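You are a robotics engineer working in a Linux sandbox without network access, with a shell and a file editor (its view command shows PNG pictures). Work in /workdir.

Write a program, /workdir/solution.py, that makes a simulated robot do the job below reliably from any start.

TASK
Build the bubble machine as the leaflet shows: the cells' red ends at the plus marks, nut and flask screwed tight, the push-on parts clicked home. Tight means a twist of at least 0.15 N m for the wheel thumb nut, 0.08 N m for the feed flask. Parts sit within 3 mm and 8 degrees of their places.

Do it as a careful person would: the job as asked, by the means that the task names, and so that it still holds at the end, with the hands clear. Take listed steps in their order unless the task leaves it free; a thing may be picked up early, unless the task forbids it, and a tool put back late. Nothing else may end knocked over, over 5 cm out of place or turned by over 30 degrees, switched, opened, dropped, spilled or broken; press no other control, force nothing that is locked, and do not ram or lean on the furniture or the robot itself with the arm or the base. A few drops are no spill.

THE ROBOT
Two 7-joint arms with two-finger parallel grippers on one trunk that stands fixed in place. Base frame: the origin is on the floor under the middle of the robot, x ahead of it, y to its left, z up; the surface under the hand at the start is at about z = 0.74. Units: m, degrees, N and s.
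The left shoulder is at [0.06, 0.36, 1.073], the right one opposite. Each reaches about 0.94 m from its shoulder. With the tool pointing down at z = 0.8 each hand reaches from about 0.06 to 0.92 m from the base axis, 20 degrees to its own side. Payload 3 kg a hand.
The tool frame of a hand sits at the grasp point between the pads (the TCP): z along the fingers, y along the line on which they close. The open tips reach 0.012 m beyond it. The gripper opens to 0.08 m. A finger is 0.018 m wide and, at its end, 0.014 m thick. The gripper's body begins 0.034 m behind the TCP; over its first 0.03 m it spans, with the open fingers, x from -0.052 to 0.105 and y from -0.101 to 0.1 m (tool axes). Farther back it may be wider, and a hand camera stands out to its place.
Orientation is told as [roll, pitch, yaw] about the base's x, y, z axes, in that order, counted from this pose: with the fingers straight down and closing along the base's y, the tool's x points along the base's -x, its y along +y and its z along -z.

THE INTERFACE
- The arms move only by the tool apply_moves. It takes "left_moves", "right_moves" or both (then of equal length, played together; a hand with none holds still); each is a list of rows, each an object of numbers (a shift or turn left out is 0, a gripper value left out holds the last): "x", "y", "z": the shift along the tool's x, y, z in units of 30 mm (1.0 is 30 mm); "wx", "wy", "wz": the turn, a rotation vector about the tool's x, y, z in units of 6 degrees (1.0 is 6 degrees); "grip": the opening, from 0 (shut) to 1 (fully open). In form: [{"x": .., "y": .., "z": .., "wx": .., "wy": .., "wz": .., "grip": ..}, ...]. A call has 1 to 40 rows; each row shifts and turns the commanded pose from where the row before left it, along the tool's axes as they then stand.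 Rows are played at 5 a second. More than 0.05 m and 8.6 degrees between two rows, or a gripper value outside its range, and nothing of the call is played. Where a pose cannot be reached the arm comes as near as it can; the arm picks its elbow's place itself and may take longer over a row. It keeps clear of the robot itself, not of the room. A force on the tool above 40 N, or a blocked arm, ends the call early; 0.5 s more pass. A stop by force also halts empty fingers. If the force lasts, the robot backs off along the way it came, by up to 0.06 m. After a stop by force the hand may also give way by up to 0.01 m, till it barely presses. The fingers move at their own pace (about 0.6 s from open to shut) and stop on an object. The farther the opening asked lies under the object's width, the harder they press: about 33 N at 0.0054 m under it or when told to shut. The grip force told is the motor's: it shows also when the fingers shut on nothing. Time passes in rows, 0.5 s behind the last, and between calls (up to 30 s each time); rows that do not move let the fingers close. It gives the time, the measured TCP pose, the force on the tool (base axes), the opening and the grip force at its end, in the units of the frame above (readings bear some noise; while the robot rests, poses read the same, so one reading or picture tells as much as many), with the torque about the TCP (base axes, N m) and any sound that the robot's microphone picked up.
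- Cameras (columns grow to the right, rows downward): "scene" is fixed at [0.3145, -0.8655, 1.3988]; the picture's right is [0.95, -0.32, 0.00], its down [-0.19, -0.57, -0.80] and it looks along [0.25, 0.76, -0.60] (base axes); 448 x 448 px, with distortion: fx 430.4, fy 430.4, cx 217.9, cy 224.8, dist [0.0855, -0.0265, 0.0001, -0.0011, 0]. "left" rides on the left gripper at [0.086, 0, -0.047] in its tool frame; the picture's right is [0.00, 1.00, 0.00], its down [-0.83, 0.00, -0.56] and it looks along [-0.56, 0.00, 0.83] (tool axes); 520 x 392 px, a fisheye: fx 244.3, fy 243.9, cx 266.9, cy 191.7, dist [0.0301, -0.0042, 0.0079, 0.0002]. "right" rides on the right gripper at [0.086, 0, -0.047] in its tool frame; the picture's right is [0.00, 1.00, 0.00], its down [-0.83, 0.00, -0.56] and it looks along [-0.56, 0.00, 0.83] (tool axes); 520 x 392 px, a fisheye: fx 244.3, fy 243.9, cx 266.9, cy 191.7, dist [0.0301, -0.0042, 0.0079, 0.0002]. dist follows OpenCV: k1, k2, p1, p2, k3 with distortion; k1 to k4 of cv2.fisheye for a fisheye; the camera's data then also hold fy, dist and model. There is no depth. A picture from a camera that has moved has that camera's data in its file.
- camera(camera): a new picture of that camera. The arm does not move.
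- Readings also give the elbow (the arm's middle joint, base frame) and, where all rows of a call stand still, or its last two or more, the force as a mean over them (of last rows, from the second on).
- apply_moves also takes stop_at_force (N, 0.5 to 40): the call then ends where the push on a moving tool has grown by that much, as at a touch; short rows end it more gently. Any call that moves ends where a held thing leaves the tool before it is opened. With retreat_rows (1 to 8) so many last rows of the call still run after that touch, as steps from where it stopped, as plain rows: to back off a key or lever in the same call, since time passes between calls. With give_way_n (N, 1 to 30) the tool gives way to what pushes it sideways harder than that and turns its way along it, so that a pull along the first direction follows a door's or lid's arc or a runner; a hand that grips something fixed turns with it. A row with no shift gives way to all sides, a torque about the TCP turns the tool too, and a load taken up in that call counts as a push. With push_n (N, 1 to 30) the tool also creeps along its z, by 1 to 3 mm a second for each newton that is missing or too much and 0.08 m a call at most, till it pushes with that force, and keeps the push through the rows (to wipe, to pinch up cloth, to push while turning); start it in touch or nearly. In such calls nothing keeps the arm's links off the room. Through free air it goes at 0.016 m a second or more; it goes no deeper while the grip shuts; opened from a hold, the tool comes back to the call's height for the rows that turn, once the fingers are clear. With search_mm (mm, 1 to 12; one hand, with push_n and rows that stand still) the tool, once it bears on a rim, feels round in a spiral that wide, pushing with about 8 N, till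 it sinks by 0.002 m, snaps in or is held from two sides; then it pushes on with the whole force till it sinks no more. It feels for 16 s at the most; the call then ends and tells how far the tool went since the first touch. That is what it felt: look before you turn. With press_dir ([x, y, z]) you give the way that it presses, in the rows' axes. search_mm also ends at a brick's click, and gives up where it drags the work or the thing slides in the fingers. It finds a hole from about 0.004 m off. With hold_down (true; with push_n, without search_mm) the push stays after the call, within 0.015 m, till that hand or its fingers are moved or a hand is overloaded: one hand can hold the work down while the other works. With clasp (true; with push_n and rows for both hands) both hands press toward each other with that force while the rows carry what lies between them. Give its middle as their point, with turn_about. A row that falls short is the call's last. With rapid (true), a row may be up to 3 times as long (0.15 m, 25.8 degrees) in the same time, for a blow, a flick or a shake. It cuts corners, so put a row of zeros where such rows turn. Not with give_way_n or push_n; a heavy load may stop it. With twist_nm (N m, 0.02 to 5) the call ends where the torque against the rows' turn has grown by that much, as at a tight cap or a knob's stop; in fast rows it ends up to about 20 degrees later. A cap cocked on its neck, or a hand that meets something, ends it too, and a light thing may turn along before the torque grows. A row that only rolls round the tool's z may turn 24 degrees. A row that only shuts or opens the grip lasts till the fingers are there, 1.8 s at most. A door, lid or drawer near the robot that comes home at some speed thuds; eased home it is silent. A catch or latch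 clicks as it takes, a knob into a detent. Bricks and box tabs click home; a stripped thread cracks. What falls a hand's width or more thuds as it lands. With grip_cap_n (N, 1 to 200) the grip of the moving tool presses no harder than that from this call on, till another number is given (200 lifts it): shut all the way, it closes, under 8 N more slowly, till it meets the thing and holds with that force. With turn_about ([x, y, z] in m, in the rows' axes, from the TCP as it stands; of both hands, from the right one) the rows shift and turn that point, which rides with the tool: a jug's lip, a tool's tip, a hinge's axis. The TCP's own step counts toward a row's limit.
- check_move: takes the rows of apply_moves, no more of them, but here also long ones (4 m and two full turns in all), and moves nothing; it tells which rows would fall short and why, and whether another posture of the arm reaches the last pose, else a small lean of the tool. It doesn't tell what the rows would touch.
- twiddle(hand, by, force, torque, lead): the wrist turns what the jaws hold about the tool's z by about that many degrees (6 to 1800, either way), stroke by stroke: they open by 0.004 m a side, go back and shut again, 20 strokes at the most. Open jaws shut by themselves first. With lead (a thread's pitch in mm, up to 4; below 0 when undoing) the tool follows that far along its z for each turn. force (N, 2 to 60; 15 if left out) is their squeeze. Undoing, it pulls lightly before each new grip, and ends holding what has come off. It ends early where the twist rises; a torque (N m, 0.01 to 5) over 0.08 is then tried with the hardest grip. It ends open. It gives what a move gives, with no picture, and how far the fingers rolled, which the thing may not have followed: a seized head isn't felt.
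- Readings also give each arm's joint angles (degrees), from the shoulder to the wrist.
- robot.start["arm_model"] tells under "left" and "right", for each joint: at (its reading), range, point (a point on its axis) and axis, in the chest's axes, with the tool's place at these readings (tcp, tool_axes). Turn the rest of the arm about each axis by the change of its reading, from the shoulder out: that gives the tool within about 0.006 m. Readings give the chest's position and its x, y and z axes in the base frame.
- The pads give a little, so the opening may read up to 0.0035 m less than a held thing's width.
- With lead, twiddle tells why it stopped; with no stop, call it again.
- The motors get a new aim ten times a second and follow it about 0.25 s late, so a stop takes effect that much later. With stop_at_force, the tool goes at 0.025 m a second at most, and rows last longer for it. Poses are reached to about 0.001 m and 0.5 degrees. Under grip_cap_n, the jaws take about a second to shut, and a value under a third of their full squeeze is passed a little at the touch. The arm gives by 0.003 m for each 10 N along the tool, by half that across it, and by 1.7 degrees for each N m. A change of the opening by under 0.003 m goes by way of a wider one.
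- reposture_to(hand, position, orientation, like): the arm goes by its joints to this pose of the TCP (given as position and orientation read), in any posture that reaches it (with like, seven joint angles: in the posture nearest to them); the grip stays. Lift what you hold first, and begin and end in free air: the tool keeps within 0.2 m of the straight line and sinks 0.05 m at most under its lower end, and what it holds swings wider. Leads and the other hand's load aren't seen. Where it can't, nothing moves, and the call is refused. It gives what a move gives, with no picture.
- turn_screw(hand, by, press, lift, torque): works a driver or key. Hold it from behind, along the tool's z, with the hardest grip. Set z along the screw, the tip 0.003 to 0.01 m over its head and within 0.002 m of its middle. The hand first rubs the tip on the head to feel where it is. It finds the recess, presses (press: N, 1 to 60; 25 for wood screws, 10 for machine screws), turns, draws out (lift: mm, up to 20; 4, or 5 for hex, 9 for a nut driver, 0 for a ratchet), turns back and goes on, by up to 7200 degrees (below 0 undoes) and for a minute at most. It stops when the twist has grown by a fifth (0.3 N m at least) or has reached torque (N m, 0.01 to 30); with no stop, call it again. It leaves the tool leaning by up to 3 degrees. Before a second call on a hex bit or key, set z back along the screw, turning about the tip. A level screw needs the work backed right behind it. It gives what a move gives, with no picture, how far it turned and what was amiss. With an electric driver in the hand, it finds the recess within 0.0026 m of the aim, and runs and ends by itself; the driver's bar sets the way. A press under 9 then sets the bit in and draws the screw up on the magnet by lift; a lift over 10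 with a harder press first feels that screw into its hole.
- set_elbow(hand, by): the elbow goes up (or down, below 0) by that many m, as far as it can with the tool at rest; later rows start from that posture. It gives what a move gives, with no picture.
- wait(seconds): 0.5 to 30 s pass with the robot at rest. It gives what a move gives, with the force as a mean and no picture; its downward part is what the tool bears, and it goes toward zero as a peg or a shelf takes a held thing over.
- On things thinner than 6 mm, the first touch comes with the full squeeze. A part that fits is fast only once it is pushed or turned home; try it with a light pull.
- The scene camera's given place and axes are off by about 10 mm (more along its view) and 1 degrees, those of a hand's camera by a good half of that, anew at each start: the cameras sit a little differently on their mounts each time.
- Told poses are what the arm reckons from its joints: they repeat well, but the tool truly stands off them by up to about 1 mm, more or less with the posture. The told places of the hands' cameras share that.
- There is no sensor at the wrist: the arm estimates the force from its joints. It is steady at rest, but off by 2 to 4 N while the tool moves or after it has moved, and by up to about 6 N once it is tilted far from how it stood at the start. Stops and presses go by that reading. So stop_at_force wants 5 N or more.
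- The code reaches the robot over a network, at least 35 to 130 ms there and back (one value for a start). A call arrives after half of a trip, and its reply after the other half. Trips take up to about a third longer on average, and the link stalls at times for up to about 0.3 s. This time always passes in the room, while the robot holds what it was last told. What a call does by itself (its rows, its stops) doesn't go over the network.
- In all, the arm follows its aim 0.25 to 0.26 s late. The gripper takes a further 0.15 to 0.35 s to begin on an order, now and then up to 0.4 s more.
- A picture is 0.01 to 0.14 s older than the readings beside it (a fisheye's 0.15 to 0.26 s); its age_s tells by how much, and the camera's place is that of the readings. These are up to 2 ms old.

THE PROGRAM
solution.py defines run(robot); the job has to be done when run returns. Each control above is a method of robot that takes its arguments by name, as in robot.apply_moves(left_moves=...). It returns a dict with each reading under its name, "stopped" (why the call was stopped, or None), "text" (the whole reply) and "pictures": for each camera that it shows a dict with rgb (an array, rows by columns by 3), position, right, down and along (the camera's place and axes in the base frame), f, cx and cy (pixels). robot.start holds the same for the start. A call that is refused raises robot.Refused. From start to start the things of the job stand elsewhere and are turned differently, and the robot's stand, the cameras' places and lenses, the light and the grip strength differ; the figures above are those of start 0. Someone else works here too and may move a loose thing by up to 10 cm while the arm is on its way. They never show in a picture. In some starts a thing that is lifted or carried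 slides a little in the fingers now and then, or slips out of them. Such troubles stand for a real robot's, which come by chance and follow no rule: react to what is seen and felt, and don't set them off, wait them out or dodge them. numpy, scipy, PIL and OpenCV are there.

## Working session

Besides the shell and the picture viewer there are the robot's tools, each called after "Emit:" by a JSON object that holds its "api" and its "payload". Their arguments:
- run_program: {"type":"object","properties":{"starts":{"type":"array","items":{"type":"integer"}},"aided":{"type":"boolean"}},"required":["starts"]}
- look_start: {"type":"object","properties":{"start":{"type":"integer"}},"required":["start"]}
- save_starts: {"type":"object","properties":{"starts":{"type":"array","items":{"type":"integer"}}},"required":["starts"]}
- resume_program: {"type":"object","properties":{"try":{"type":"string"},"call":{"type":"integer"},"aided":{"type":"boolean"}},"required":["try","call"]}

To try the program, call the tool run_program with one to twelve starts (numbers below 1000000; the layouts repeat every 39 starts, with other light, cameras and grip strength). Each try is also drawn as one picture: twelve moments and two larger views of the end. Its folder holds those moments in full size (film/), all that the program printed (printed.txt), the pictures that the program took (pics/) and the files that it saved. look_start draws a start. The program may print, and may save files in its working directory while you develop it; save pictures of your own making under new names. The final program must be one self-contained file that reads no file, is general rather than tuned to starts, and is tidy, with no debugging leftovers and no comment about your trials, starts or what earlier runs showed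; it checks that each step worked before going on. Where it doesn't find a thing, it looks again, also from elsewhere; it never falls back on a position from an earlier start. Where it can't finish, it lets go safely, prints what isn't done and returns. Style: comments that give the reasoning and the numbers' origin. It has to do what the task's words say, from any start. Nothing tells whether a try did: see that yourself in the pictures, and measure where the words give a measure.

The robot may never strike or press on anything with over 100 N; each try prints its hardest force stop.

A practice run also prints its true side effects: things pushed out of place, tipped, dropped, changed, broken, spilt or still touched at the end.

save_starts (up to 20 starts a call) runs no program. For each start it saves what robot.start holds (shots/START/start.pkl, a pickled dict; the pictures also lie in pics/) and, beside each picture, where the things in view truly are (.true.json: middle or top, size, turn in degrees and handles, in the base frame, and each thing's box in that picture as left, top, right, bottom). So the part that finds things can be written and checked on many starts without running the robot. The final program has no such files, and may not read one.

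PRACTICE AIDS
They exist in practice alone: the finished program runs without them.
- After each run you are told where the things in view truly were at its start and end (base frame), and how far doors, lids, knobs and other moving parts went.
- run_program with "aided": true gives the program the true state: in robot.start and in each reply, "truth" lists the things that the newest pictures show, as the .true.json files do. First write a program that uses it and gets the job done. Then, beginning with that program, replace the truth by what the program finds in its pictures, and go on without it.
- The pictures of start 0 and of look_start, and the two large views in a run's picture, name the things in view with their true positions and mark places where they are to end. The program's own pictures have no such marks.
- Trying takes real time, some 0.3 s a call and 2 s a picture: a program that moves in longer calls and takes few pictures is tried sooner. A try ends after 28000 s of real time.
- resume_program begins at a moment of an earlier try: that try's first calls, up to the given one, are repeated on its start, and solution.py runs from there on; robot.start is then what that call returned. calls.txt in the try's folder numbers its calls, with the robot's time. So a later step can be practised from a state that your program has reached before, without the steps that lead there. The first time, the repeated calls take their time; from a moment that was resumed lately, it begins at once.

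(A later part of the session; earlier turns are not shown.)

```bash
cd /workdir && cat src/70_fitter* dev/rec.py dev/build.py dev/ed.py dev/lib.py
```

```text
# ---------------------------------------------------------------- getting about and looking

class Trouble(Exception):
    """A step that didn't work."""


class Scout:
    """The robot at its bench, as far as it travels and looks for things."""

    def __init__(self, robot):
        readings = dict(robot.start)
        self.robot, self.bench = robot, Bench()
        self.hands = [Hand(robot, side, readings) for side in ("right", "left")]

    def route(self, hand, goal):
        """The two corners of a way to a goal: straight up, across at the least height that clears all, straight down."""
        start, points = hand.aim, self.bench.cloud()
        tree = KDTree(np.vstack([points, [9, 9, 9]]))

        def least_room(poses):
            # room() looks no farther than the fingertips, so it is asked 25 mm lower as well.
            rooms = [min(room(pose, points), room(raised(pose, -25 * MM), points) + 15) for pose in poses]
            if hand.part:
                rooms += [tree.query(carry(pose @ hand.hold, hand.part.shape.skin[::5]))[0].min() / MM for pose in poses]
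            return min(rooms)

        # An empty hand stays over the tallest loose part, wherever that may have been put.
        lowest, found = max(start[2, 3], goal[2, 3], 0 if hand.part else TABLE_Z + 0.12), []
        for height in np.arange(lowest, max(lowest, 1.1) + MM, 0.015):
            corners = [hand.within_reach(raised(pose, height - pose[2, 3]), 5 * MM) for pose in (start, goal)]
            found.append((least_room(hand.path(*corners, 0.015, 6, ease=False)), corners))
            if found[-1][0] > 20:
                break
        return max(found, key=lambda entry: entry[0])[1]

    def rest(self, hand):
        """Takes a hand high up to its own side, where it is out of the other's way."""
        pose = tool_pose((0.36, 0.56 * SIDES[hand.side], 1.06), 0)
        if gap(hand.aim, pose)[0] > 0.02:
            hand.move(*self.route(hand, pose), pose)

    def go(self, hand, goal, opening=None):
        """Travels to a pose. Among the things it comes down slowly, feeling for one that has been put in its way."""
        for other in self.hands:
            if other is not hand:
                self.rest(other)
        for _ in range(2):
            corners = self.route(hand, goal)
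            low = goal[2, 3] < min(TABLE_Z + 0.17, corners[1][2, 3] - 5 * MM)
            reply = hand.move(*corners, *([] if low else [goal]), opening=opening)
            if not reply["stopped"]:
                hand.raise_elbow()
                if low and gap(hand.pose, corners[1])[0] < 4 * MM:
                    reply = hand.move(goal, pace=STEADY, stop_at_force=1.5 * TOUCH)
            if reply["stopped"]:
                raise Trouble(f"the {hand.side} hand was {reply['stopped']}")
            if gap(hand.pose, goal)[0] < 4 * MM:
                return
            note("  short", gap(hand.pose, goal)[0] / MM, extra(reply), hand.read("joint angles"))  # dev
        raise Trouble(f"the {hand.side} hand couldn't reach its goal")

    def look_at(self, point, height=0.25, wrist=0.0, pitch=0.0, hand=None):
        """A view of a point of the table from a camera about so high over it, or from as near as the hand may go."""
        hand = hand or self.hands[int(point[1] > 0)]
        axes = tool_pose((0, 0, 0), hand.easy_yaw(np.array(point)) + SIDES[hand.side] * wrist, pitch)
        # The clear part of the picture has its middle 25 degrees from the tool's z.
        sight = axes[:3, :3] @ turn("y", -25) @ UP
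        eye = np.array([*point[:2], TABLE_Z]) + sight * height / sight[2]
        pose = shifted(axes, eye - carry(axes, CAMERA_MOUNT[:3, 3]))
        pose[0, 3] = max(pose[0, 3], 0.3)           # clear of the robot's trunk
        points = self.bench.cloud()
        while room(raised(hand.within_reach(pose), -30 * MM), points) < 30:
            pose = raised(pose, 0.02)
        self.go(hand, hand.within_reach(pose), FULL_OPENING)
        return hand.look()

    def survey(self):
        """Finds the base, calibrates both cameras on it, and finds the leaflet and the parts."""
        bench = self.bench
        views = [View(self.robot.start["pictures"][hand.side], hand.lens, hand.pose, hand.opening * MM)
                 for hand in self.hands]
        for point in ((0.62, -0.05), (0.5, -0.25), (0.5, 0.15), (0.8, -0.1)):
            views.append(self.look_at(point, 0.4, 0, hand=self.hands[0]))
            bench.base.pose = find_plate(views)
            if bench.base.pose is not None:
                break
        else:
            raise Trouble("the base wasn't found")
        bench.leaflet.pose = find_leaflet(views, bench.base.pose)
        for hand in self.hands:
            views += self.calibrate_camera(hand)
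            for x, y in ((0.15, 0.2), (0.15, 0.42), (-0.1, 0.42), (-0.1, 0.2)):
                views.append(self.look_at(bench.base.pose[:2, 3] + (x, SIDES[hand.side] * y), 0.27, 45, hand=hand))
        bench.leaflet.pose = find_leaflet(views, bench.base.pose)
        bench.chart_top(views)
        bench.search(bench.parts, views)
        bench.search([part for part in bench.parts if part.pose is None], views, any_way=True)

    def calibrate_camera(self, hand):
        """Looks at the base from four sides to find how the camera sits on the hand, and returns the views."""
        base = self.bench.base
        for _ in range(3):
            views = [self.look_at(base.pose[:2, 3], height, wrist, pitch, hand)
                     for height, wrist, pitch in ((0.22, -65, 0), (0.2, 0, 15), (0.26, 45, -15), (0.22, 95, 0))]
            pose = find_plate(views[1:2])
            pose, _ = calibrate(views, SHAPES["plate"], base.pose if pose is None else pose, (16, 12, 8, 5, 3, 2))
            pose, agreed = calibrate(views, base.shape, right_way_round(views, pose), (4, 3, 2, 2, 2))
            note("calibrated", hand.side, agreed, pose[:3, 3] / MM, yaw_of(pose), twist_of(hand.lens.error) / MM)  # dev
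            if agreed > 0.6:
                base.pose = pose
                return views
            hand.lens.error = np.eye(4)
            pose = find_plate(views[-1:])
            base.pose = base.pose if pose is None else pose
        raise Trouble(f"the {hand.side} camera couldn't be calibrated")

    def find_base(self):
        """Finds the base again after it has been moved, with all that is mounted on it."""
        bench, base = self.bench, self.bench.base
        for wrist in (0, 80, -60):
            views = [self.look_at(base.middle, 0.33, wrist + more) for more in (0, 40)]
            flat = upright(*base.pose[:2, 3], TABLE_Z, yaw_of(base.pose))
            pose = match(views, SHAPES["plate"], [flat @ upright(0, 0, 0, yaw) for yaw in range(-45, 46, 3)], 0.12)[1]
            before = base.pose
            bench.place(base, fit(views, SHAPES["plate"], pose, FLAT, reaches=(8, 5, 3, 2))[0])
            if bench.measure_base(views[-1]):
                return
            bench.place(base, before)
        raise Trouble("the base wasn't found again")

    def find_lost(self, needed):
        """Looks for lost parts round where they were last seen, and all over the table if one of them is needed now."""
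        bench = self.bench
        for part in bench.parts:
            if part.pose is not None or (part.last_seen is None and part not in needed):
                continue
            lookouts = []
            if part.last_seen is not None:
                lookouts += [[(part.last_seen, wrist) for wrist in pair] for pair in ((-50, 70), (10, -110, 120))]
            if part in needed:
                lookouts += [[((x, side * y), wrist) for x, y, wrist in ((0.35, 0.15, 100), (0.35, 0.5, -30),
                                                                         (0.6, 0.58, 100), (0.85, 0.4, -30),
                                                                         (0.85, 0.1, 100), (0.6, 0.3, -30))]
                             for side in (-1, 1)]
            views, part.last_seen = [], None
            for group in lookouts:
                for point, wrist in group:
                    views.append(self.look_at(point, 0.25, wrist))
                    bench.notice(views[-1])
                bench.search([part], views, any_way=True)
                if part.pose is not None:
                    break


# ---------------------------------------------------------------- the work

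class Fitter(Scout):
    """The robot at its bench, as it takes parts and mounts them."""

    def __init__(self, robot):
        super().__init__(robot)
        self.steps_left = mounting_plan()

    def check_hold(self, hand, view):
        """Measures how the held part lies in the fingers."""
        part = hand.part
        pose, agreed = fit([view], part.shape, view.tool @ hand.hold, ALL_SIX, self.bench.bodies(), (5, 3, 2, 2),
                           view.tool[:3, :3], ((2 * MM, 0.3 * MM, 0.4 * MM), (0.005, 0.01, 0.05)))
        note("  hold", agreed, twist_of(inverse(view.tool) @ pose @ inverse(hand.hold)) / MM, hand.opening)  # dev
        hand.hold = inverse(view.tool) @ pose

    def take(self, errand):
        """Looks at a part from close by, grips it and lifts it."""
        hand, part, bench = errand.hand, errand.part, self.bench
        behind = max(0.045, 0.03 - carry(errand.hold, part.shape.crease_points)[:, 2].min())
        self.go(hand, backed(errand.take.tool, behind), errand.take.opening)
        view = hand.look()
        merit, pose = bench.measure(part, [view], [errand.take.tool @ errand.hold], 0.012)
        note("  hover", merit, (pose - errand.take.tool @ errand.hold)[:3, 3] / MM, gap(pose, errand.take.tool @ errand.hold)[1])  # dev
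        if merit < 0.45:
            part.lose()
            raise Trouble(f"{part} isn't where it was")
        moved = np.linalg.norm(carry(pose, part.shape.middle) - part.middle)
        part.pose = pose
        if bench.notice(view) or moved > 5 * MM:
            raise Trouble(f"things have been moved round {part}")
        tool = pose @ inverse(errand.hold)
        hand.move(backed(tool, behind - 0.01), pace=GENTLE)
        if hand.feel(tool)["stopped"] and gap(hand.pose, tool)[0] > 2.5 * MM:
            part.lose()
            raise Trouble(f"the fingers met something on their way down to {part}")
        hand.play([hand.aim], 0.0, grip_cap_n=KINDS[part.kind].squeeze)
        note("  grip", hand.opening, hand.read("grasp_force"), twist_of(inverse(tool) @ hand.pose) / MM)  # dev
        part.lose()
        # The pads give by up to 3.5 mm, and foam by some more.
        if not -5 < hand.opening - errand.width < 1.5:
            raise Trouble(f"the fingers closed to {hand.opening:.0f} mm on {part}")
        # Closing fingers bring the part to their middle and square to their pads.
        hand.part = part
        hand.hold = shifted(errand.hold, (inverse(hand.pose) @ tool)[:3, 3] * (1, 0, 1))
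        reply = hand.move(raised(hand.aim, 0.025), pace=GENTLE * 2)
        if reply["stopped"]:
            raise Trouble(f"the {hand.side} hand was {reply['stopped']}")

    def let_go(self, hand, opening):
        """Opens the fingers and draws them back."""
        hand.play([hand.aim], opening)
        hand.part = None
        hand.move(backed(hand.aim, 0.045), pace=STEADY)

    def set_down(self, hand, pose, opening):
        """Sets the held part down at a pose on the table."""
        self.go(hand, raised(pose @ inverse(hand.hold), 0.025))
        view = hand.look()
        self.bench.notice(view, hand.load)
        self.check_hold(hand, view)
        hand.feel(raised(pose @ inverse(hand.hold), -3 * MM))
        note("  set down", (hand.pose @ hand.hold - pose)[:3, 3] / MM)  # dev
        self.let_go(hand, opening)

    def line_up(self, hand, parent, seat):
        """Brings the held part over its seat, measures both there, and returns the tool's pose with the part home."""
        bench, over = self.bench, (KINDS[hand.part.kind].depth + 14) * MM
        self.go(hand, raised(parent.pose @ seat @ inverse(hand.hold), over))
        view = hand.look()
        self.check_hold(hand, view)
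        if not bench.measure_base(view, hand.load):
            bench.base.last_seen = bench.base.middle
            raise Trouble("the base isn't where it was")
        if parent is not bench.base:
            bench.measure_mounted(parent, view, hand.load)
        return parent.pose @ seat @ inverse(hand.hold)

    def slide_home(self, hand, goal):
        """Lowers the held part into its seat and returns whether it went home; a screwed one only meets its thread."""
        kind = KINDS[hand.part.kind]

        def home():
            return (hand.pose - goal)[2, 3] / MM < (kind.depth - 3 if kind.torque else 2.5)

        def clicked(reply):
            note("   ", (hand.pose - goal)[:3, 3] / MM, hand.read("force"), extra(reply)[:170])  # dev
            return "snap" in reply["text"] or "click" in reply["text"]

        hand.move(raised(goal, (kind.depth + 8) * MM), raised(goal, (kind.depth + 4) * MM), pace=GENTLE)
        done = clicked(hand.feel(raised(goal, -3 * MM)))
        if kind.snaps and not done:
            done = clicked(hand.press(14))
        if not done and not home():
            done = clicked(hand.press(14 if kind.snaps else 8, search_mm=3))
        if kind.snaps and not done:
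            clicked(hand.press(25))
        return home()

    def screw_tight(self, hand, kind):
        """Turns the held nut or flask down its thread, whose pitch is 1 mm, till it is tight."""
        for _ in range(4):
            reply = hand.call("twiddle", hand=hand.side, by=1800, lead=1, torque=kind.torque)
            hand.aim = hand.pose
            note("  twiddle", hand.pose[:3, 3] / MM, hand.read("force"), hand.read("ft_torque"), hand.opening, extra(reply))  # dev
            if "stopped" in reply["text"]:
                break

    def mount(self, errand, parent):
        """Puts the held part on its seat, lets go and checks by a picture that it sits there."""
        hand, part, bench = errand.hand, errand.part, self.bench
        kind, seat = KINDS[part.kind], inverse(parent.pose) @ errand.leave.tool @ errand.hold
        for _ in range(3):
            goal = self.line_up(hand, parent, seat)
            if self.slide_home(hand, goal):
                break
            hand.move(raised(goal, (kind.depth + 14) * MM), pace=GENTLE)
        else:
            raise Trouble(f"{part} wouldn't go home")
        if part.kind == "wand":
            # The hub turns freely, so the wand is used to put it back as the leaflet shows it.
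            turned = wrap(yaw_of(inverse(bench.base.pose) @ parent.pose), 60)
            if abs(turned) > 1.5:
                back = parent.pose @ upright(0, 0, 0, -turned)
                hand.move(back @ inverse(parent.pose) @ hand.aim, pace=MM)
                bench.place(parent, back)
        if kind.torque:
            self.screw_tight(hand, kind)
        self.let_go(hand, errand.leave.opening)
        part.parent = parent
        bench.place(part, parent.pose @ seat)
        hand.unwind()
        view = hand.look()
        bench.measure_base(view)
        if parent is not bench.base:
            bench.measure_mounted(parent, view)
        pose, agreed = fit([view], part.shape, part.pose, ALL_SIX, bench.bodies([part]), (8, 5, 3, 2, 2),
                           doubt=((MM, MM, 5 * MM), (0.02, 0.02, 0.1)))
        note("  seated", agreed, agreement_at([view], part.shape, part.pose, bench.bodies([part])), twist_of(inverse(part.pose) @ pose) / MM)  # dev

    def recover(self, errand):
        """After trouble: puts back a part that is still held, and lifts the hand clear."""
        hand = errand.hand
        hand.call("wait", seconds=1.0)
        hand.aim = hand.pose
        if hand.part and hand.opening < errand.width - 5:
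            hand.part.lose(hand.pose[:3, 3])
            hand.part = None
        if hand.part:
            hand.move(raised(hand.aim, 0.03), pace=STEADY)
            self.set_down(hand, errand.take.tool @ errand.hold, errand.take.opening)
            errand.part.pose = errand.take.tool @ errand.hold
        else:
            self.let_go(hand, max(hand.opening, errand.take.opening))

    def carry_out(self, errand, parent=None):
        """Runs an errand and returns whether it worked."""
        note(errand.part.kind, "RELAY" if errand.seat is None else "mount", errand.hand.side, errand.take.cost, errand.leave.cost, errand.take.opening, errand.leave.opening, errand.take.tool[:3, 3] / MM, errand.leave.tool[:3, 3] / MM, 180 - lean_of(errand.take.tool), 180 - lean_of(errand.leave.tool))  # dev
        try:
            self.take(errand)
            if errand.seat is None:
                self.set_down(errand.hand, errand.leave.tool @ errand.hold, errand.leave.opening)
                errand.part.pose = errand.rest
            else:
                self.mount(errand, parent)
        except Trouble as trouble:
            print(f"{trouble}; trying again")
            note("TROUBLE", trouble)  # dev
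            self.recover(errand)
            return False
        return True

    def build(self):
        """Works through the leaflet's steps. Each gets a few tries to spare for detours and mishaps."""
        bench = self.bench
        while self.steps_left:
            kind, on, seats = self.steps_left[0]
            parent = next((thing for thing in bench.things() if thing.kind == on), None)
            seats, spare = dict(enumerate(seats)), 8 + len(seats)
            while seats:
                if bench.base.last_seen is not None:
                    self.find_base()
                    bench.base.last_seen = None
                parts = [part for part in bench.parts if part.kind == kind and part.loose]
                self.find_lost(parts if all(part.pose is None for part in parts) else [])
                # The gearbox is the first part that stands higher than the hand's body passes.
                errand = early_errand(self.hands, bench) if kind in ("gearbox", "hub") and spare > 4 else None
                errand = errand or next_errand(self.hands, bench, [part for part in parts if part.pose is not None],
                                               {number: parent.pose @ seat for number, seat in seats.items()})
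                if errand is None or not spare:
                    note(kind, "NO ERRAND", spare)  # dev
                    break  # dev
                    raise Trouble(f"no way was found to mount {parts[0]}")
                if self.carry_out(errand, parent) and errand.seat is not None:
                    del seats[errand.seat]
                else:
                    spare -= 1
            self.steps_left.pop(0)


def run(robot):
    robot = Recorder(robot)  # dev
    fitter = Fitter(robot)
    fitter.survey()
    fitter.build()
    for hand in fitter.hands:
        fitter.rest(hand)
import pickle as _pk
class Recorder:
    """development only: logs every call and reply"""
    def __init__(s,robot):
        s._r=robot;s.Refused=robot.Refused;s.start=robot.start;s._f=open('log.pkl','wb');s._put('start',{},robot.start)
    def _put(s,name,kw,r):
        r=dict(r)
        if r.get('pictures'): r['pictures']={c:{k:v for k,v in p.items() if k!='rgb'} for c,p in r['pictures'].items()}
        _pk.dump((name,kw,r),s._f);s._f.flush()
    def __getattr__(s,name):
        def call(**kw):
            r=getattr(s._r,name)(**kw);Recorder.n=getattr(Recorder,"n",0)+1;s._put(name,kw,r);return r
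        return call
def _fmt(x):
    if isinstance(x,(float,np.floating)): return '%.2f'%x
    if isinstance(x,np.ndarray): return '['+' '.join('%.1f'%v if abs(x).max()>1.2 or len(x)!=3 else '%.2f'%v for v in x.ravel())+']'
    return str(x)
_NOTES=[]
def note(*a):
    if not _NOTES: _NOTES.append(open('notes.txt','w'))
    _NOTES[0].write('%3d '%getattr(Recorder,'n',0)+' '.join(map(_fmt,a))+'\n');_NOTES[0].flush()
def extra(r): return ' | '.join(l for l in r['text'].split('\n') if l and not l.startswith(('left_','right_','clock','chest')) and 'joints allow' not in l)
"""usage: build.py [upto] [extra files...]  -> solution.py"""
import sys,glob,os
upto=sys.argv[1] if len(sys.argv)>1 else '99'
parts=[open(f).read().strip('\n') for f in sorted(glob.glob('/workdir/src/*.py')) if os.path.basename(f)[:2]<=upto]
parts+=[open('/workdir/dev/'+f).read().strip('\n') for f in sys.argv[2:]]
open('/workdir/solution.py','w').write('\n\n\n'.join(parts)+'\n')
def sub(p,a,b,n=1):
    p='/workdir/src/'+p+'.py';s=open(p).read();assert s.count(a)>=1,(p,a);open(p,'w').write(s.replace(a,b) if n==0 else s.replace(a,b,n))
def between(p,a,b,new):
    p='/workdir/src/'+p+'.py';s=open(p).read();i=s.index(a);j=s.index(b,i) if b else len(s);open(p,'w').write(s[:i]+new+s[j:])
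import os;os.environ.setdefault("OMP_NUM_THREADS","1");os.environ.setdefault("OPENBLAS_NUM_THREADS","1")
import glob,os,json,pickle,sys
def loadsrc(upto='99'):
    g={"note":lambda *a:None}
    for f in sorted(glob.glob('/workdir/src/*.py')):
        if os.path.basename(f)[:2]<=upto: exec(compile(open(f).read(),f,'exec'),g)
    return g
```

```bash
cd /workdir && ls runs dev && cat dev/replay.py dev/fits.py dev/h1.py dev/p1.py dev/show.py dev/hull.py
```

```text
dev:
L004r.pkl
L004r2.pkl
a5.py
a6.py
a7.py
a8.py
a8b.py
a9.py
based.pkl
build.py
cache_005_start16.pkl
cache_005_start23.pkl
cache_005_start3.pkl
cache_005_start33.pkl
cache_005_start8.pkl
cache_005_start9.pkl
cal4.pkl
cal5.py
cam.py
e1.py
ed.py
f1.py
f2.py
f3.py
f4.py
f5.py
f6.py
fits.py
found5.pkl
g1.py
g2.py
g3.py
g4.py
h1.py
hull.py
jd.py
lay_005_start16.pkl
lay_005_start23.pkl
lay_005_start3.pkl
lay_005_start33.pkl
lay_005_start8.pkl
lay_005_start9.pkl
lib.py
logs.py
m5.py
meas.py
mont.py
moved.py
old
p1.py
p2.py
p3.py
p4.py
p5.py
parts5.pkl
rec.py
replay.py
show.py
src_007
src_009
x_probe.py
x_search.py

runs:
003_start0
004_start0
005_start16
005_start23
005_start3
005_start33
005_start8
005_start9
006_start9
007_start33
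007_start9
008_start9
009_start0
009_start23
009_start6
009_start8
"""replay.py run [run...]: runs the run's own solution.py against its log, and keeps every fit in fits.pkl"""
from lib import *
import numpy as np,cv2
cv2.setNumThreads(1)
def readlog(run):
    out=[];f=open(f'/workdir/runs/{run}/log.pkl','rb')
    while True:
        try: out.append(pickle.load(f))
        except EOFError: break
    return out
import functools
@functools.cache
def picfiles(run):
    out={};lg=readlog(run)
    for c in ('left','right','scene'):
        out.update(zip([(n,c) for n,l in enumerate(lg) if c in (l[2].get('pictures') or {})],sorted(glob.glob(f'/workdir/runs/{run}/pics/*_{c}.png'),key=lambda f:int(os.path.basename(f).split('_')[0]))))
    return out
class End(BaseException): pass
class Replay:
    class Refused(Exception): pass
    def __init__(s,run):
        s.run=run;s.log=readlog(run);s.n=0;s.start=s.reply(0)
    def reply(s,n):
        r=dict(s.log[n][2])
        if r.get('pictures'):
            r['pictures']={c:dict(p,rgb=cv2.imread(picfiles(s.run)[n,c])[:,:,::-1].copy(),n=n,side=c) for c,p in r['pictures'].items()}
        return r
    def __getattr__(s,name):
        def call(**kw):
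            s.n+=1
            if s.n>=len(s.log) or s.log[s.n][0]!=name: raise End(f'{s.n} {name}')
            return s.reply(s.n)
        return call
def replay(run):
    g={};exec(compile(open(f'/workdir/runs/{run}/solution.py').read(),'solution.py','exec'),g)
    R=Replay(run);g['Recorder']=lambda r:r;g['note']=lambda *a:None;out=[];fit=g['fit'];init=g['View'].__init__
    def vinit(s,p,*a): init(s,p,*a);s.n=p['n'];s.side=p['side']
    g['View'].__init__=vinit;names={id(v):k for k,v in g['SHAPES'].items()}
    def myfit(views,shape,pose,*a,**k):
        r=fit(views,shape,pose,*a,**k);others=k.get('others',a[1] if len(a)>1 else ())
        out.append(dict(n=R.n,by=sys._getframe(1).f_code.co_name,views=[(v.n,v.side,v.tool,v.opening,v.lens.error) for v in views],kind=names[id(shape)],pose=pose,result=r,others=[(names[id(s)],p) for s,p in others]));return r
    g['fit']=myfit
    try: g['run'](R)
    except BaseException as e: print('ended',R.n,repr(e))
    pickle.dump(out,open(f'/workdir/runs/{run}/fits.pkl','wb'))
if __name__=='__main__':
    for r in sys.argv[1:]: replay(r)
from cal5 import *
from replay import picfiles
def getview(run,n,side,tool,opening,error):
    p=pic(picfiles(run)[n,side]);L=Lens(p);L.error=inverse(CAMERA_MOUNT)@frame((0,0,.0008*(run[:3]=='007')))@CAMERA_MOUNT@error;v=View(p,L,tool,opening);v.n=n;return v
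def fits(run,by=None,kind=None):
    for f in pickle.load(open(f'/workdir/runs/{run}/fits.pkl','rb')):
        if (by is None or f['by'] in by) and (kind is None or f['kind'] in kind):
            f['V']=[getview(run,*v) for v in f['views']];f['O']=[(SHAPES[k],p) for k,p in f['others']];yield f
def overlay(v,kind,pose,others,text='',scale=2.6,**k):
    e=Edges(v,SHAPES[kind],pose,others);e.search(pose,2);e.trust=e.trust*(abs(e.misses(pose))<1)
    ims=draw([e],pose,None,scale=scale,**k)
    for im in ims: cv2.putText(im,text,(3,14),0,.5,(255,255,0),1)
    return ims
from fits import *
import re
for run in sys.argv[1:]:
    notes=open(f'../runs/{run}/notes.txt').read().split('\n')
    for f in fits(run,['check_hold']):
        v=f['V'][0];sh=SHAPES[f['kind']];ax=v.tool[:3,:3]
        def tw(p): return np.r_[(carry(inverse(v.tool)@p,sh.middle)-carry(inverse(v.tool)@f['pose'],sh.middle))[[0,2]]/MM,np.degrees(twist_of(inverse(v.tool)@p@inverse(inverse(v.tool)@f['pose']))[4])]
        out=[]
        for dz in (0,3,6):
            p,a=fit([v],sh,shifted(f['pose'],ax[:,2]*dz*MM),ALL_SIX,f['O'],(5,3,2,2,2,2),ax,((2*MM,.3*MM,3*MM),(.005,.05,.05)))
            out.append((agreement_at([v],sh,p,f['O']),a,tw(p)))
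        b=max(out,key=lambda e:e[0])
        nxt=[l for l in notes if l and f['n']<int(l[:3])<=f['n']+2 and (l[3:9]=='     [' or 'set down' in l)]
        z=re.findall(r'-?\d+\.\d+',nxt[0][3:])[2] if nxt else ''
        print(run[9:],f['n'],'%-8s'%f['kind'],'%.2f/%.2f'%(f['result'][1],agreement_at([v],sh,f['result'][0],f['O'])),tw(f['result'][0]).round(1),'  wide %.2f/%.2f'%(b[1],b[0]),b[2].round(1),' touch',z)
from cal5 import *
import time,lib
g=globals();g['note']=lambda *a:None
G=sys.modules['logs'].__dict__
def layout(run):
    f=f'lay_{run}.pkl'
    if not os.path.exists(f):
        V,B=views5(run);W=Bench();W.base.pose=B;W.leaflet.pose=find_leaflet(V,B);W.chart_top(V)
        W.search(W.parts,V);W.search([p for p in W.parts if p.pose is None],V,True)
        pickle.dump((W.base.pose,W.leaflet.pose,W.top,[p.pose for p in W.parts]),open(f,'wb'))
    W=Bench();W.base.pose,W.leaflet.pose,W.top,P=pickle.load(open(f,'rb'))
    for p,q in zip(W.parts,P): p.pose=q
    return W
def hands():
    H=[Hand.__new__(Hand) for _ in 'rl'];H[0].side,H[1].side='right','left';return H
def simulate(W):
    H=hands();out=[];t0=time.time()
    for kind,on,seats in mounting_plan():
        parent=next((t for t in W.things() if t.kind==on),None);seats=dict(enumerate(seats));n=0
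        while seats and parent:
            parts=[p for p in W.parts if p.kind==kind and p.loose and p.pose is not None]
            e=(kind in('gearbox','hub') and n<5 and early_errand(H,W)) or next_errand(H,W,parts,{k:parent.pose@v for k,v in seats.items()});n+=1
            if e is None or n>10: out.append(kind.upper()+'!NONE');break
            if e.seat is not None:
                e.part.parent=parent;W.place(e.part,e.leave.tool@e.hold);del seats[e.seat]
                out.append(f'{kind}:{e.hand.side[0]}{e.take.cost:.0f}+{e.leave.cost:.0f}')
            else:
                pose=e.leave.tool@e.hold;m=carry(pose,e.part.shape.middle)
                out.append(f'[{e.part.kind} {e.hand.side[0]}{e.take.cost:.0f}+{e.leave.cost:.0f} {e.part.middle[:2].round(2)}>{m[:2].round(2)} {180-lean_of(e.take.tool):.0f}>{180-lean_of(e.leave.tool):.0f}]')
                e.part.pose=e.rest
    print('%.0fs'%(time.time()-t0),*out)
if __name__=='__main__':
    for run in RUNS5:
        W=layout(run);print(run,len(W.top),W.top.min(0)[:2].round(2),W.top.max(0)[:2].round(2),[p.kind for p in W.parts if p.pose is None]);simulate(W)
"""show.py run a b : calls a..b"""
from replay import *
def extra(r): return ' | '.join(l for l in r['text'].split('\n') if l and not l.startswith(('left_','right_','clock','chest')) and 'joints allow' not in l)
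def show(run,a,b,names=()):
    lg=readlog(run)
    for n in range(a,b+1):
        name,kw,r=lg[n]
        side='left' if ('left_moves' in kw or kw.get('hand')=='left' or kw.get('camera')=='left') else 'right' if ('right_moves' in kw or kw.get('hand')=='right' or kw.get('camera')=='right') else side if n>a else 'right'
        k={x:(len(v) if x.endswith('moves') else v) for x,v in kw.items()}
        if side+'_position' in r:
            print(n,name,k,'t',r['clock'],np.round(np.array(r[side+'_position'])*1000,1),r[side+'_orientation'],'F',r[side+'_force'],'w',round(r[side+'_gripper_width']*1000,1),r[side+'_grasp_force'],extra(r)[:150])
        else: print(n,name,k)
        if name=='camera':
            for t in r.get('truth',[]):
                if any(x in t['name'] for x in names): print('      ',t['name'],t['centre'],t['yaw'],t['tilt'])
if __name__=='__main__': show(sys.argv[1],int(sys.argv[2]),int(sys.argv[3]),sys.argv[4:])
from lib import *
globals().update(loadsrc('37'))
from scipy.spatial import ConvexHull
np.set_printoptions(suppress=True,precision=1)
rng=np.random.default_rng(0)
for k in KINDS:
    if k in('stand','rack'): continue
    s=SHAPES[k];P=s.crease_points;com=s.skin.mean(0);H=P[ConvexHull(P).vertices]-com
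    # quasi-static settling: descend the height of the centre of mass over directions
    D=unit(rng.normal(size=(1500,3)))
    for it in range(1500):
        h=D@H.T;v=H[h.argmax(1)];g=v-(v*D).sum(1,keepdims=True)*D;D=unit(D-unit(g)*(.02 if it<1000 else .003))
    ends=[]
    for d in D:
        up=-d;key=np.array([np.degrees(np.arccos(up[2])),0 if not KINDS[k].repeat or abs(up[2])>.995 else wrap(np.degrees(np.arctan2(up[1],up[0])),KINDS[k].repeat)])
        for e in ends:
            if abs(e[0]-key)[0]<4 and abs(wrap(e[0][1]-key[1],KINDS[k].repeat or 360))<12: e[1]+=1;break
        else: ends.append([key,1])
    print(k,'com',com/MM,[(e[0].round().tolist(),round(e[1]/15)) for e in sorted(ends,key=lambda e:-e[1]) if e[1]>10])
```

```bash
cd /workdir && ls runs/009_start6 runs/009_start6/pics | head -30; cut -c1-220 runs/009_start8/notes.txt | head -150
```

```text
runs/009_start6:
calls.txt
film
film.png
fits.pkl
log.pkl
notes.txt
pics
printed.txt
solution.py

runs/009_start6/pics:
000_left.json
000_left.png
000_right.json
000_right.png
000_scene.json
000_scene.png
005_right.json
005_right.png
009_right.json
009_right.png
014_right.json
014_right.png
018_right.json
018_right.png
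022_right.json
022_right.png
026_right.json
026_right.png
 17 calibrated right 0.81 [503.0 28.1 739.5] -85.02 [2.2 2.7 -7.4 -8.2 -2.9 -3.0]
 43 calibrated left 0.81 [502.4 29.0 740.1] -84.99 [4.1 -2.6 -6.3 -14.1 9.9 -10.7]
 55   search hub 0.89 [697.6 -127.2 748.9] 0.00
 55   search cover 0.85 [384.7 130.0 750.1] 0.00
 55   search rack 0.95 [500.1 254.0 745.0] 0.00
 55   search stand 0.86 [664.3 139.5 749.0] 0.00
 55   search duct 0.82 [408.0 352.2 768.0] 0.00
 55   search dish 0.87 [633.1 408.1 753.2] 0.00
 55   search nut 0.96 [605.0 -275.8 748.4] 0.00
 55   search gearbox 0.75 [591.9 312.4 785.7] 0.00
 55   search wick 0.76 [326.0 41.1 766.6] 0.00
 55   search flask 0.78 [685.5 255.0 770.0] 0.00
 55   search fan 0.86 [616.9 243.1 751.8] 0.00
 55   search wand 0.92 [702.7 -276.9 746.9] 0.00
 55   search wand 0.83 [506.0 -286.7 746.9] 0.00
 55   search wand 0.80 [387.7 -270.6 746.9] 0.00
 55   search wand 0.83 [388.9 -362.7 746.9] 0.00
 55   search wand 0.83 [522.7 -187.7 746.9] 0.00
 55   search wand 0.91 [373.4 -91.5 746.9] 0.00
 55   search cell 0.91 [498.5 387.4 746.8] 90.00
 55   search cell 0.84 [476.2 359.3 746.8] 90.00
 55   search arm 0.78 [640.5 50.5 748.0] 0.00
 55   search knob 0.67 [365.8 -190.8 749.0] 0.00
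 55   search motor 0.65 [709.5 72.6 759.5] 0.00
 55 cell RELAY left 5.40 2.13 72 64 [498.9 389.5 755.0] [552.8 480.0 755.0] 15.00 15.00
 57   elbow left 0.10 0.03 0.55
 60   hover 0.82 [0.81 0.16 0.00] 0.89
 63   grip 49.20 [25.7] [-0.6 0.0 0.4 3.2 3.5 -1.1]
 66   elbow left -0.12 -0.06 0.35
 69   hold 0.79 [-0.0 -0.2 -0.3 -0.4 -0.0 9.4] 49.20
 70   set down [-0.43 -0.44 0.05]
 72 cell mount left 0.47 1.50 35.60 27.60 [555.0 480.0 753.3] [455.8 69.8 773.6] 0.00 0.00
 76   hover 0.86 [-0.87 0.09 0.00] 0.04
 79   grip 12.90 [27.4] [0.0 0.6 0.6 0.0 -1.7 4.6]
 84   hold 0.98 [0.4 0.0 -0.4 -0.0 -8.9 -4.1] 12.90
 84   base 0.78 [-0.3 0.2 -0.0 -0.1 -0.6 0.7]
 86     [0.02 -0.19 0.08] [0.2 -1.7 1.1] stopped in row 6 (left hand): the force on the tool changed by as much as was asked; the commanded pose now lies on the row's line, as far along as the tool got
 90   base 0.79 [-0.4 -0.4 0.1 0.0 0.3 -1.0]
 90   seated 0.92 0.82 [-0.8 0.2 -0.1 0.6 2.2 -0.0]
 90 cell mount left 2.68 1.51 35.60 27.60 [476.2 359.3 753.3] [461.3 4.5 773.7] 0.00 0.02
 94   hover 0.00 [-13.2 -13.2 0.0] 0.00
 94 TROUBLE the battery cell isn't where it was
103   search cell 0.88 [465.5 311.4 746.8] 90.00
103 cell RELAY left 5.59 2.22 72 64 [465.5 311.4 753.3] [480.0 480.0 753.3] 0.00 0.00
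107   hover 0.79 [1.6 -0.9 0.0] 1.52
110   grip 49.20 [25.4] [-0.2 0.1 0.6 -0.0 1.7 0.1]
115   hold 1.00 [0.6 0.4 -0.2 0.4 0.0 24.3] 49.20
116   set down [0.47 0.16 0.05]
118 cell mount left 0.47 1.51 35.60 27.60 [480.0 480.0 753.3] [461.3 4.5 773.7] 0.00 0.02
122   hover 0.86 [0.25 -0.81 0.00] 0.46
125   grip 12.90 [25.5] [0.2 -0.1 0.2 1.7 -1.7 1.0]
130   hold 0.98 [-0.2 0.1 -0.3 -0.0 -6.1 -3.0] 12.90
130   base 0.75 [0.5 0.2 -0.1 -0.1 -0.1 0.9]
132     [0.62 0.41 0.05] [-0.20 -0.80 0.30] stopped in row 6 (left hand): the force on the tool changed by as much as was asked; the commanded pose now lies on the row's line, as far along as the tool got
136   base 0.83 [-0.1 0.1 -0.1 0.0 -0.0 0.2]
136   seated 0.89 0.66 [-0.3 0.8 -0.2 14.2 2.1 0.0]
136 knob mount right 0.27 1.54 44 36 [365.8 -190.8 755.0] [450.1 134.6 775.0] 0.00 0.02
141   hover 0.83 [-0.38 -0.68 0.00] 0.18
144   grip 21.00 [25.0] [0.0 -0.1 -0.2 -3.5 -3.5 3.0]
149   hold 1.00 [-0.1 -0.1 0.1 0.6 0.8 0.0] 21.00
149   base 0.86 [1.4 1.0 -0.8 0.0 0.3 -2.2]
151     [-0.39 -0.24 0.30] [0.1 -1.7 0.0] heard: snap | stopped in row 6 (right hand): the force on the tool changed by as much as was asked; the commanded pose now lies on the row's line, as far along as the too
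155   base 0.87 [0.1 -0.4 -0.1 -0.1 -0.1 -0.2]
155   seated 0.99 0.84 [0.1 -0.0 0.3 2.3 -1.4 -0.0]
155 cover mount left 4.56 3.59 39.60 45.60 [384.7 130.0 756.0] [459.5 35.6 775.2] 0.00 0.02
160   hover 0.95 [0.04 0.14 0.00] 0.32
163   grip 31.20 [26.4] [-0.2 -0.4 -0.9 -1.7 -3.5 -1.5]
168   hold 0.96 [0.0 -0.0 0.0 -0.0 -2.8 -0.7] 31.20
168   base 0.93 [-0.9 -0.3 0.7 0.1 0.0 5.4]
170     [-0.49 0.53 0.33] [-0.50 -0.60 -0.30] heard: snap | stopped in row 7 (left hand): the force on the tool changed by as much as was asked; the commanded pose now lies on the row's line, as far along as the tool
174   base 0.91 [-0.3 -0.4 0.1 -0.1 -0.5 -2.7]
174   seated 0.99 0.89 [0.1 -0.1 0.1 -2.9 -0.7 -0.9]
174 arm RELAY right 2.63 3.65 39.80 31.80 [619.9 70.8 761.0] [631.1 -375.0 761.0] 0.00 0.00
179   hover 0.90 [-0.1 -1.8 0.0] 0.20
182   grip 17.10 [28.5] [-0.0 -0.6 -0.2 3.5 -3.5 -2.0]
187   hold 0.97 [-0.2 -0.0 0.0 -0.3 -0.1 3.0] 17.10
188   set down [0.49 0.19 -0.13]
190 gearbox mount left 0.27 0.28 40 32 [591.9 312.4 799.0] [526.3 42.5 819.0] 0.00 0.04
195   hover 0.77 [-0.01 -0.14 0.00] 0.76
198   grip 17.10 [25.9] [0.1 0.4 -0.2 3.5 -3.5 -3.3]
203   hold 0.91 [0.1 -0.1 -0.1 0.7 2.1 3.5] 17.10
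203   base 0.96 [0.4 -0.5 -0.2 0.1 0.1 1.9]
205     [0.48 -0.07 0.50] [-1.2 -1.7 0.9] stopped in row 6 (left hand): the force on the tool changed by as much as was asked; the commanded pose now lies on the row's line, as far along as the tool got
209   base 0.96 [-0.1 -0.2 0.3 0.0 0.2 -0.9]
209   seated 0.83 0.48 [0.0 0.7 0.3 1.6 -3.1 -8.1]
209 motor mount left 1.17 0.65 46 38 [709.5 72.6 766.0] [518.9 117.0 786.0] 0.00 0.02
213   hover 0.72 [-0.38 -0.30 0.00] 0.09
216   grip 22.80 [24.8] [0.5 0.2 -0.6 -3.5 3.5 -1.6]
221   hold 0.67 [-0.1 -0.1 -0.0 -0.0 -0.9 0.0] 22.80
221   base 0.90 [0.4 0.8 -0.3 0.0 -0.2 0.9]
223     [-0.03 0.02 0.26] [-0.9 -2.2 -1.0] heard: snap | stopped in row 6 (left hand): the force on the tool changed by as much as was asked; the commanded pose now lies on the row's line, as far along as the tool
227   base 0.91 [-0.1 -0.6 0.2 0.0 0.0 -1.1]
227   seated 0.86 0.81 [-0.3 0.2 0.5 0.9 -3.2 0.1]
227 fan mount left 0.99 0.47 37.40 29.40 [616.8 243.1 765.5] [519.2 116.7 811.5] 0.00 0.03
231   hover 0.92 [-0.22 -0.00 0.00] 0.27
234   grip 14.70 [25.7] [0.2 -0.5 0.2 -1.7 -3.5 2.4]
239   hold 0.93 [0.2 -0.1 -0.0 0.0 0.1 -10.7] 14.70
239   base 0.89 [-0.2 0.0 0.2 -0.0 0.1 -1.2]
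241     [0.36 -0.16 0.30] [-1.9 -1.8 -0.4] heard: snap | stopped in row 6 (left hand): the force on the tool changed by as much as was asked; the commanded pose now lies on the row's line, as far along as the tool
245   base 0.92 [0.1 0.0 0.1 0.0 -0.0 -1.2]
245   seated 0.95 0.79 [0.1 0.1 0.3 1.6 -3.9 -6.9]
245 dish mount left 0.27 4.66 74 66 [633.1 408.1 764.0] [532.5 -32.8 784.3] 0.00 0.02
249   hover 0.93 [0.13 -0.26 0.00] 2.53
252   grip 51.30 [25.8] [-0.0 0.0 0.0 -0.0 1.7 0.9]
257   hold 0.98 [-0.0 -0.1 -0.2 0.6 -6.4 -0.1] 51.30
257   base 0.92 [-0.1 -0.7 -0.3 -0.1 0.4 1.4]
259     [0.29 -0.38 0.43] [-0.2 -1.9 0.7] stopped in row 5 (left hand): the force on the tool changed by as much as was asked; the commanded pose now lies on the row's line, as far along as the tool got
263   base 0.87 [-0.1 0.3 -0.1 0.0 -0.1 -0.3]
263   seated 0.79 0.60 [0.3 -0.6 0.1 -1.5 -1.8 -0.0]
263 duct mount left 0.27 0.58 79 71 [408.0 352.2 790.0] [519.0 116.8 809.9] 0.00 0.01
267   hover 0.84 [0.05 -0.63 0.00] 2.71
270   grip 57.00 [25.7] [0.5 0.1 0.5 -5.2 -1.8 6.8]
275   hold 0.91 [0.4 -0.2 -0.4 0.8 -1.9 -0.2] 57.00
275   base 0.89 [0.3 0.4 0.2 0.1 -0.3 -0.5]
277     [-0.32 0.29 0.49] [0.80 -0.90 0.40] heard: snap | stopped in row 14 (left hand): the force on the tool changed by as much as was asked; the commanded pose now lies on the row's line, as far along as the too
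281   base 0.93 [0.2 -0.0 -0.1 0.0 0.0 2.4]
281   seated 0.97 0.82 [-0.1 0.1 0.5 -0.5 -1.2 -0.1]
281 wick mount right 0.28 0.63 48 40 [326.0 41.1 788.0] [532.8 -33.1 812.1] 0.00 0.02
286   hover 0.91 [1.4 0.3 0.0] 1.25
289   grip 25.20 [12.9] [-0.2 0.2 0.4 7.0 -3.5 2.4]
294   hold 0.90 [0.1 0.0 0.2 -0.2 -1.3 0.0] 25.20
294   base 0.90 [-0.5 0.7 -0.6 0.2 0.8 0.1]
294   parent dish 0.72 0.76 [0.7 -1.2 0.0 0.0 -0.0 -0.2] 44.99
296     [0.16 0.00 0.41] [-0.40 1.20 -0.20] stopped in row 6 (right hand): the force on the tool changed by as much as was asked; the commanded pose now lies on the row's line, as far along as the tool got
300   base 0.87 [0.3 -0.1 0.4 -0.0 -0.1 -0.3]
300   parent dish 0.63 0.70 [-0.3 0.6 -0.0 0.0 -0.0 -0.0] 44.98
300   seated 0.93 0.64 [-0.1 -0.1 -1.0 0.3 -2.4 0.0]
300 hub mount right 0.90 1.74 43.80 35.80 [697.6 -127.2 759.0] [526.6 41.8 836.8] 0.00 0.01
304   hover 0.92 [-0.36 -0.57 0.00] 0.09
307   grip 21.30 [26.0] [-0.2 0.3 -0.5 1.7 -1.7 2.7]
312   hold 0.64 [-0.0 -0.1 -0.0 0.2 -0.4 -1.8] 21.30
312   base 0.92 [0.8 0.4 -0.1 -0.1 -0.1 1.0]
312   parent gearbox 1.00 1.00 [-0.2 0.3 -0.0 -0.0 -0.0 4.9] 0.28
314     [0.01 0.74 0.02] [-1.6 0.8 1.4] stopped in row 10 (right hand): the force on the tool changed by as much as was asked; the commanded pose now lies on the row's line, as far along as the tool got
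318   base 0.93 [-2.2 -0.2 0.1 0.0 0.0 1.5]
318   parent gearbox 0.49 0.49 [-0.0 0.2 -0.0 -0.0 0.0 0.0] 0.28
318   seated 0.92 0.32 [-0.9 -0.1 -0.5 0.9 -2.7 1.0]
318 wand mount right 0.36 3.06 36 28 [526.3 -212.0 754.0] [523.8 77.4 835.3] 0.00 0.01
322   hover 0.93 [-0.23 -0.18 0.00] 0.04
325   grip 13.80 [27.3] [-0.1 0.0 0.3 0.0 5.2 -1.1]
330   hold 0.83 [3.4 -0.2 0.0 -0.1 14.8 -11.8] 13.80
330   base 0.93 [1.0 0.2 -0.6 0.1 -0.2 -2.2]
330   parent hub 0.70 0.92 [-0.4 0.0 0.0 0.0 -0.0 4.4] -179.46
332     [0.4 0.3 13.4] [-0.4 1.4 4.0] stopped in row 4 (right hand): the force on the tool changed by as much as was asked; the commanded pose now lies on the row's line, as far along as the tool got
333     [-1.0 -3.0 1.0] [-1.0 -0.2 3.1] the right tool went since the first touch: [-0.0012, -0.0036, -0.0117] | stopped in row 5 (right hand): it sank and bears again, or is held from two sides; the commanded 
337   base 0.97 [1.1 0.3 0.5 -0.1 0.2 1.1]
337   parent hub 0.60 0.90 [-1.0 0.6 0.0 -0.0 0.0 -14.2] 179.73
337   seated 0.68 0.22 [-0.0 0.9 -2.6 3.0 9.3 34.6]
337 wand mount right 0.38 3.05 36 28 [410.1 -260.6 754.0] [530.2 6.2 835.2] 0.00 0.01
341   hover 0.90 [-0.68 -0.67 0.00] 0.34
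```

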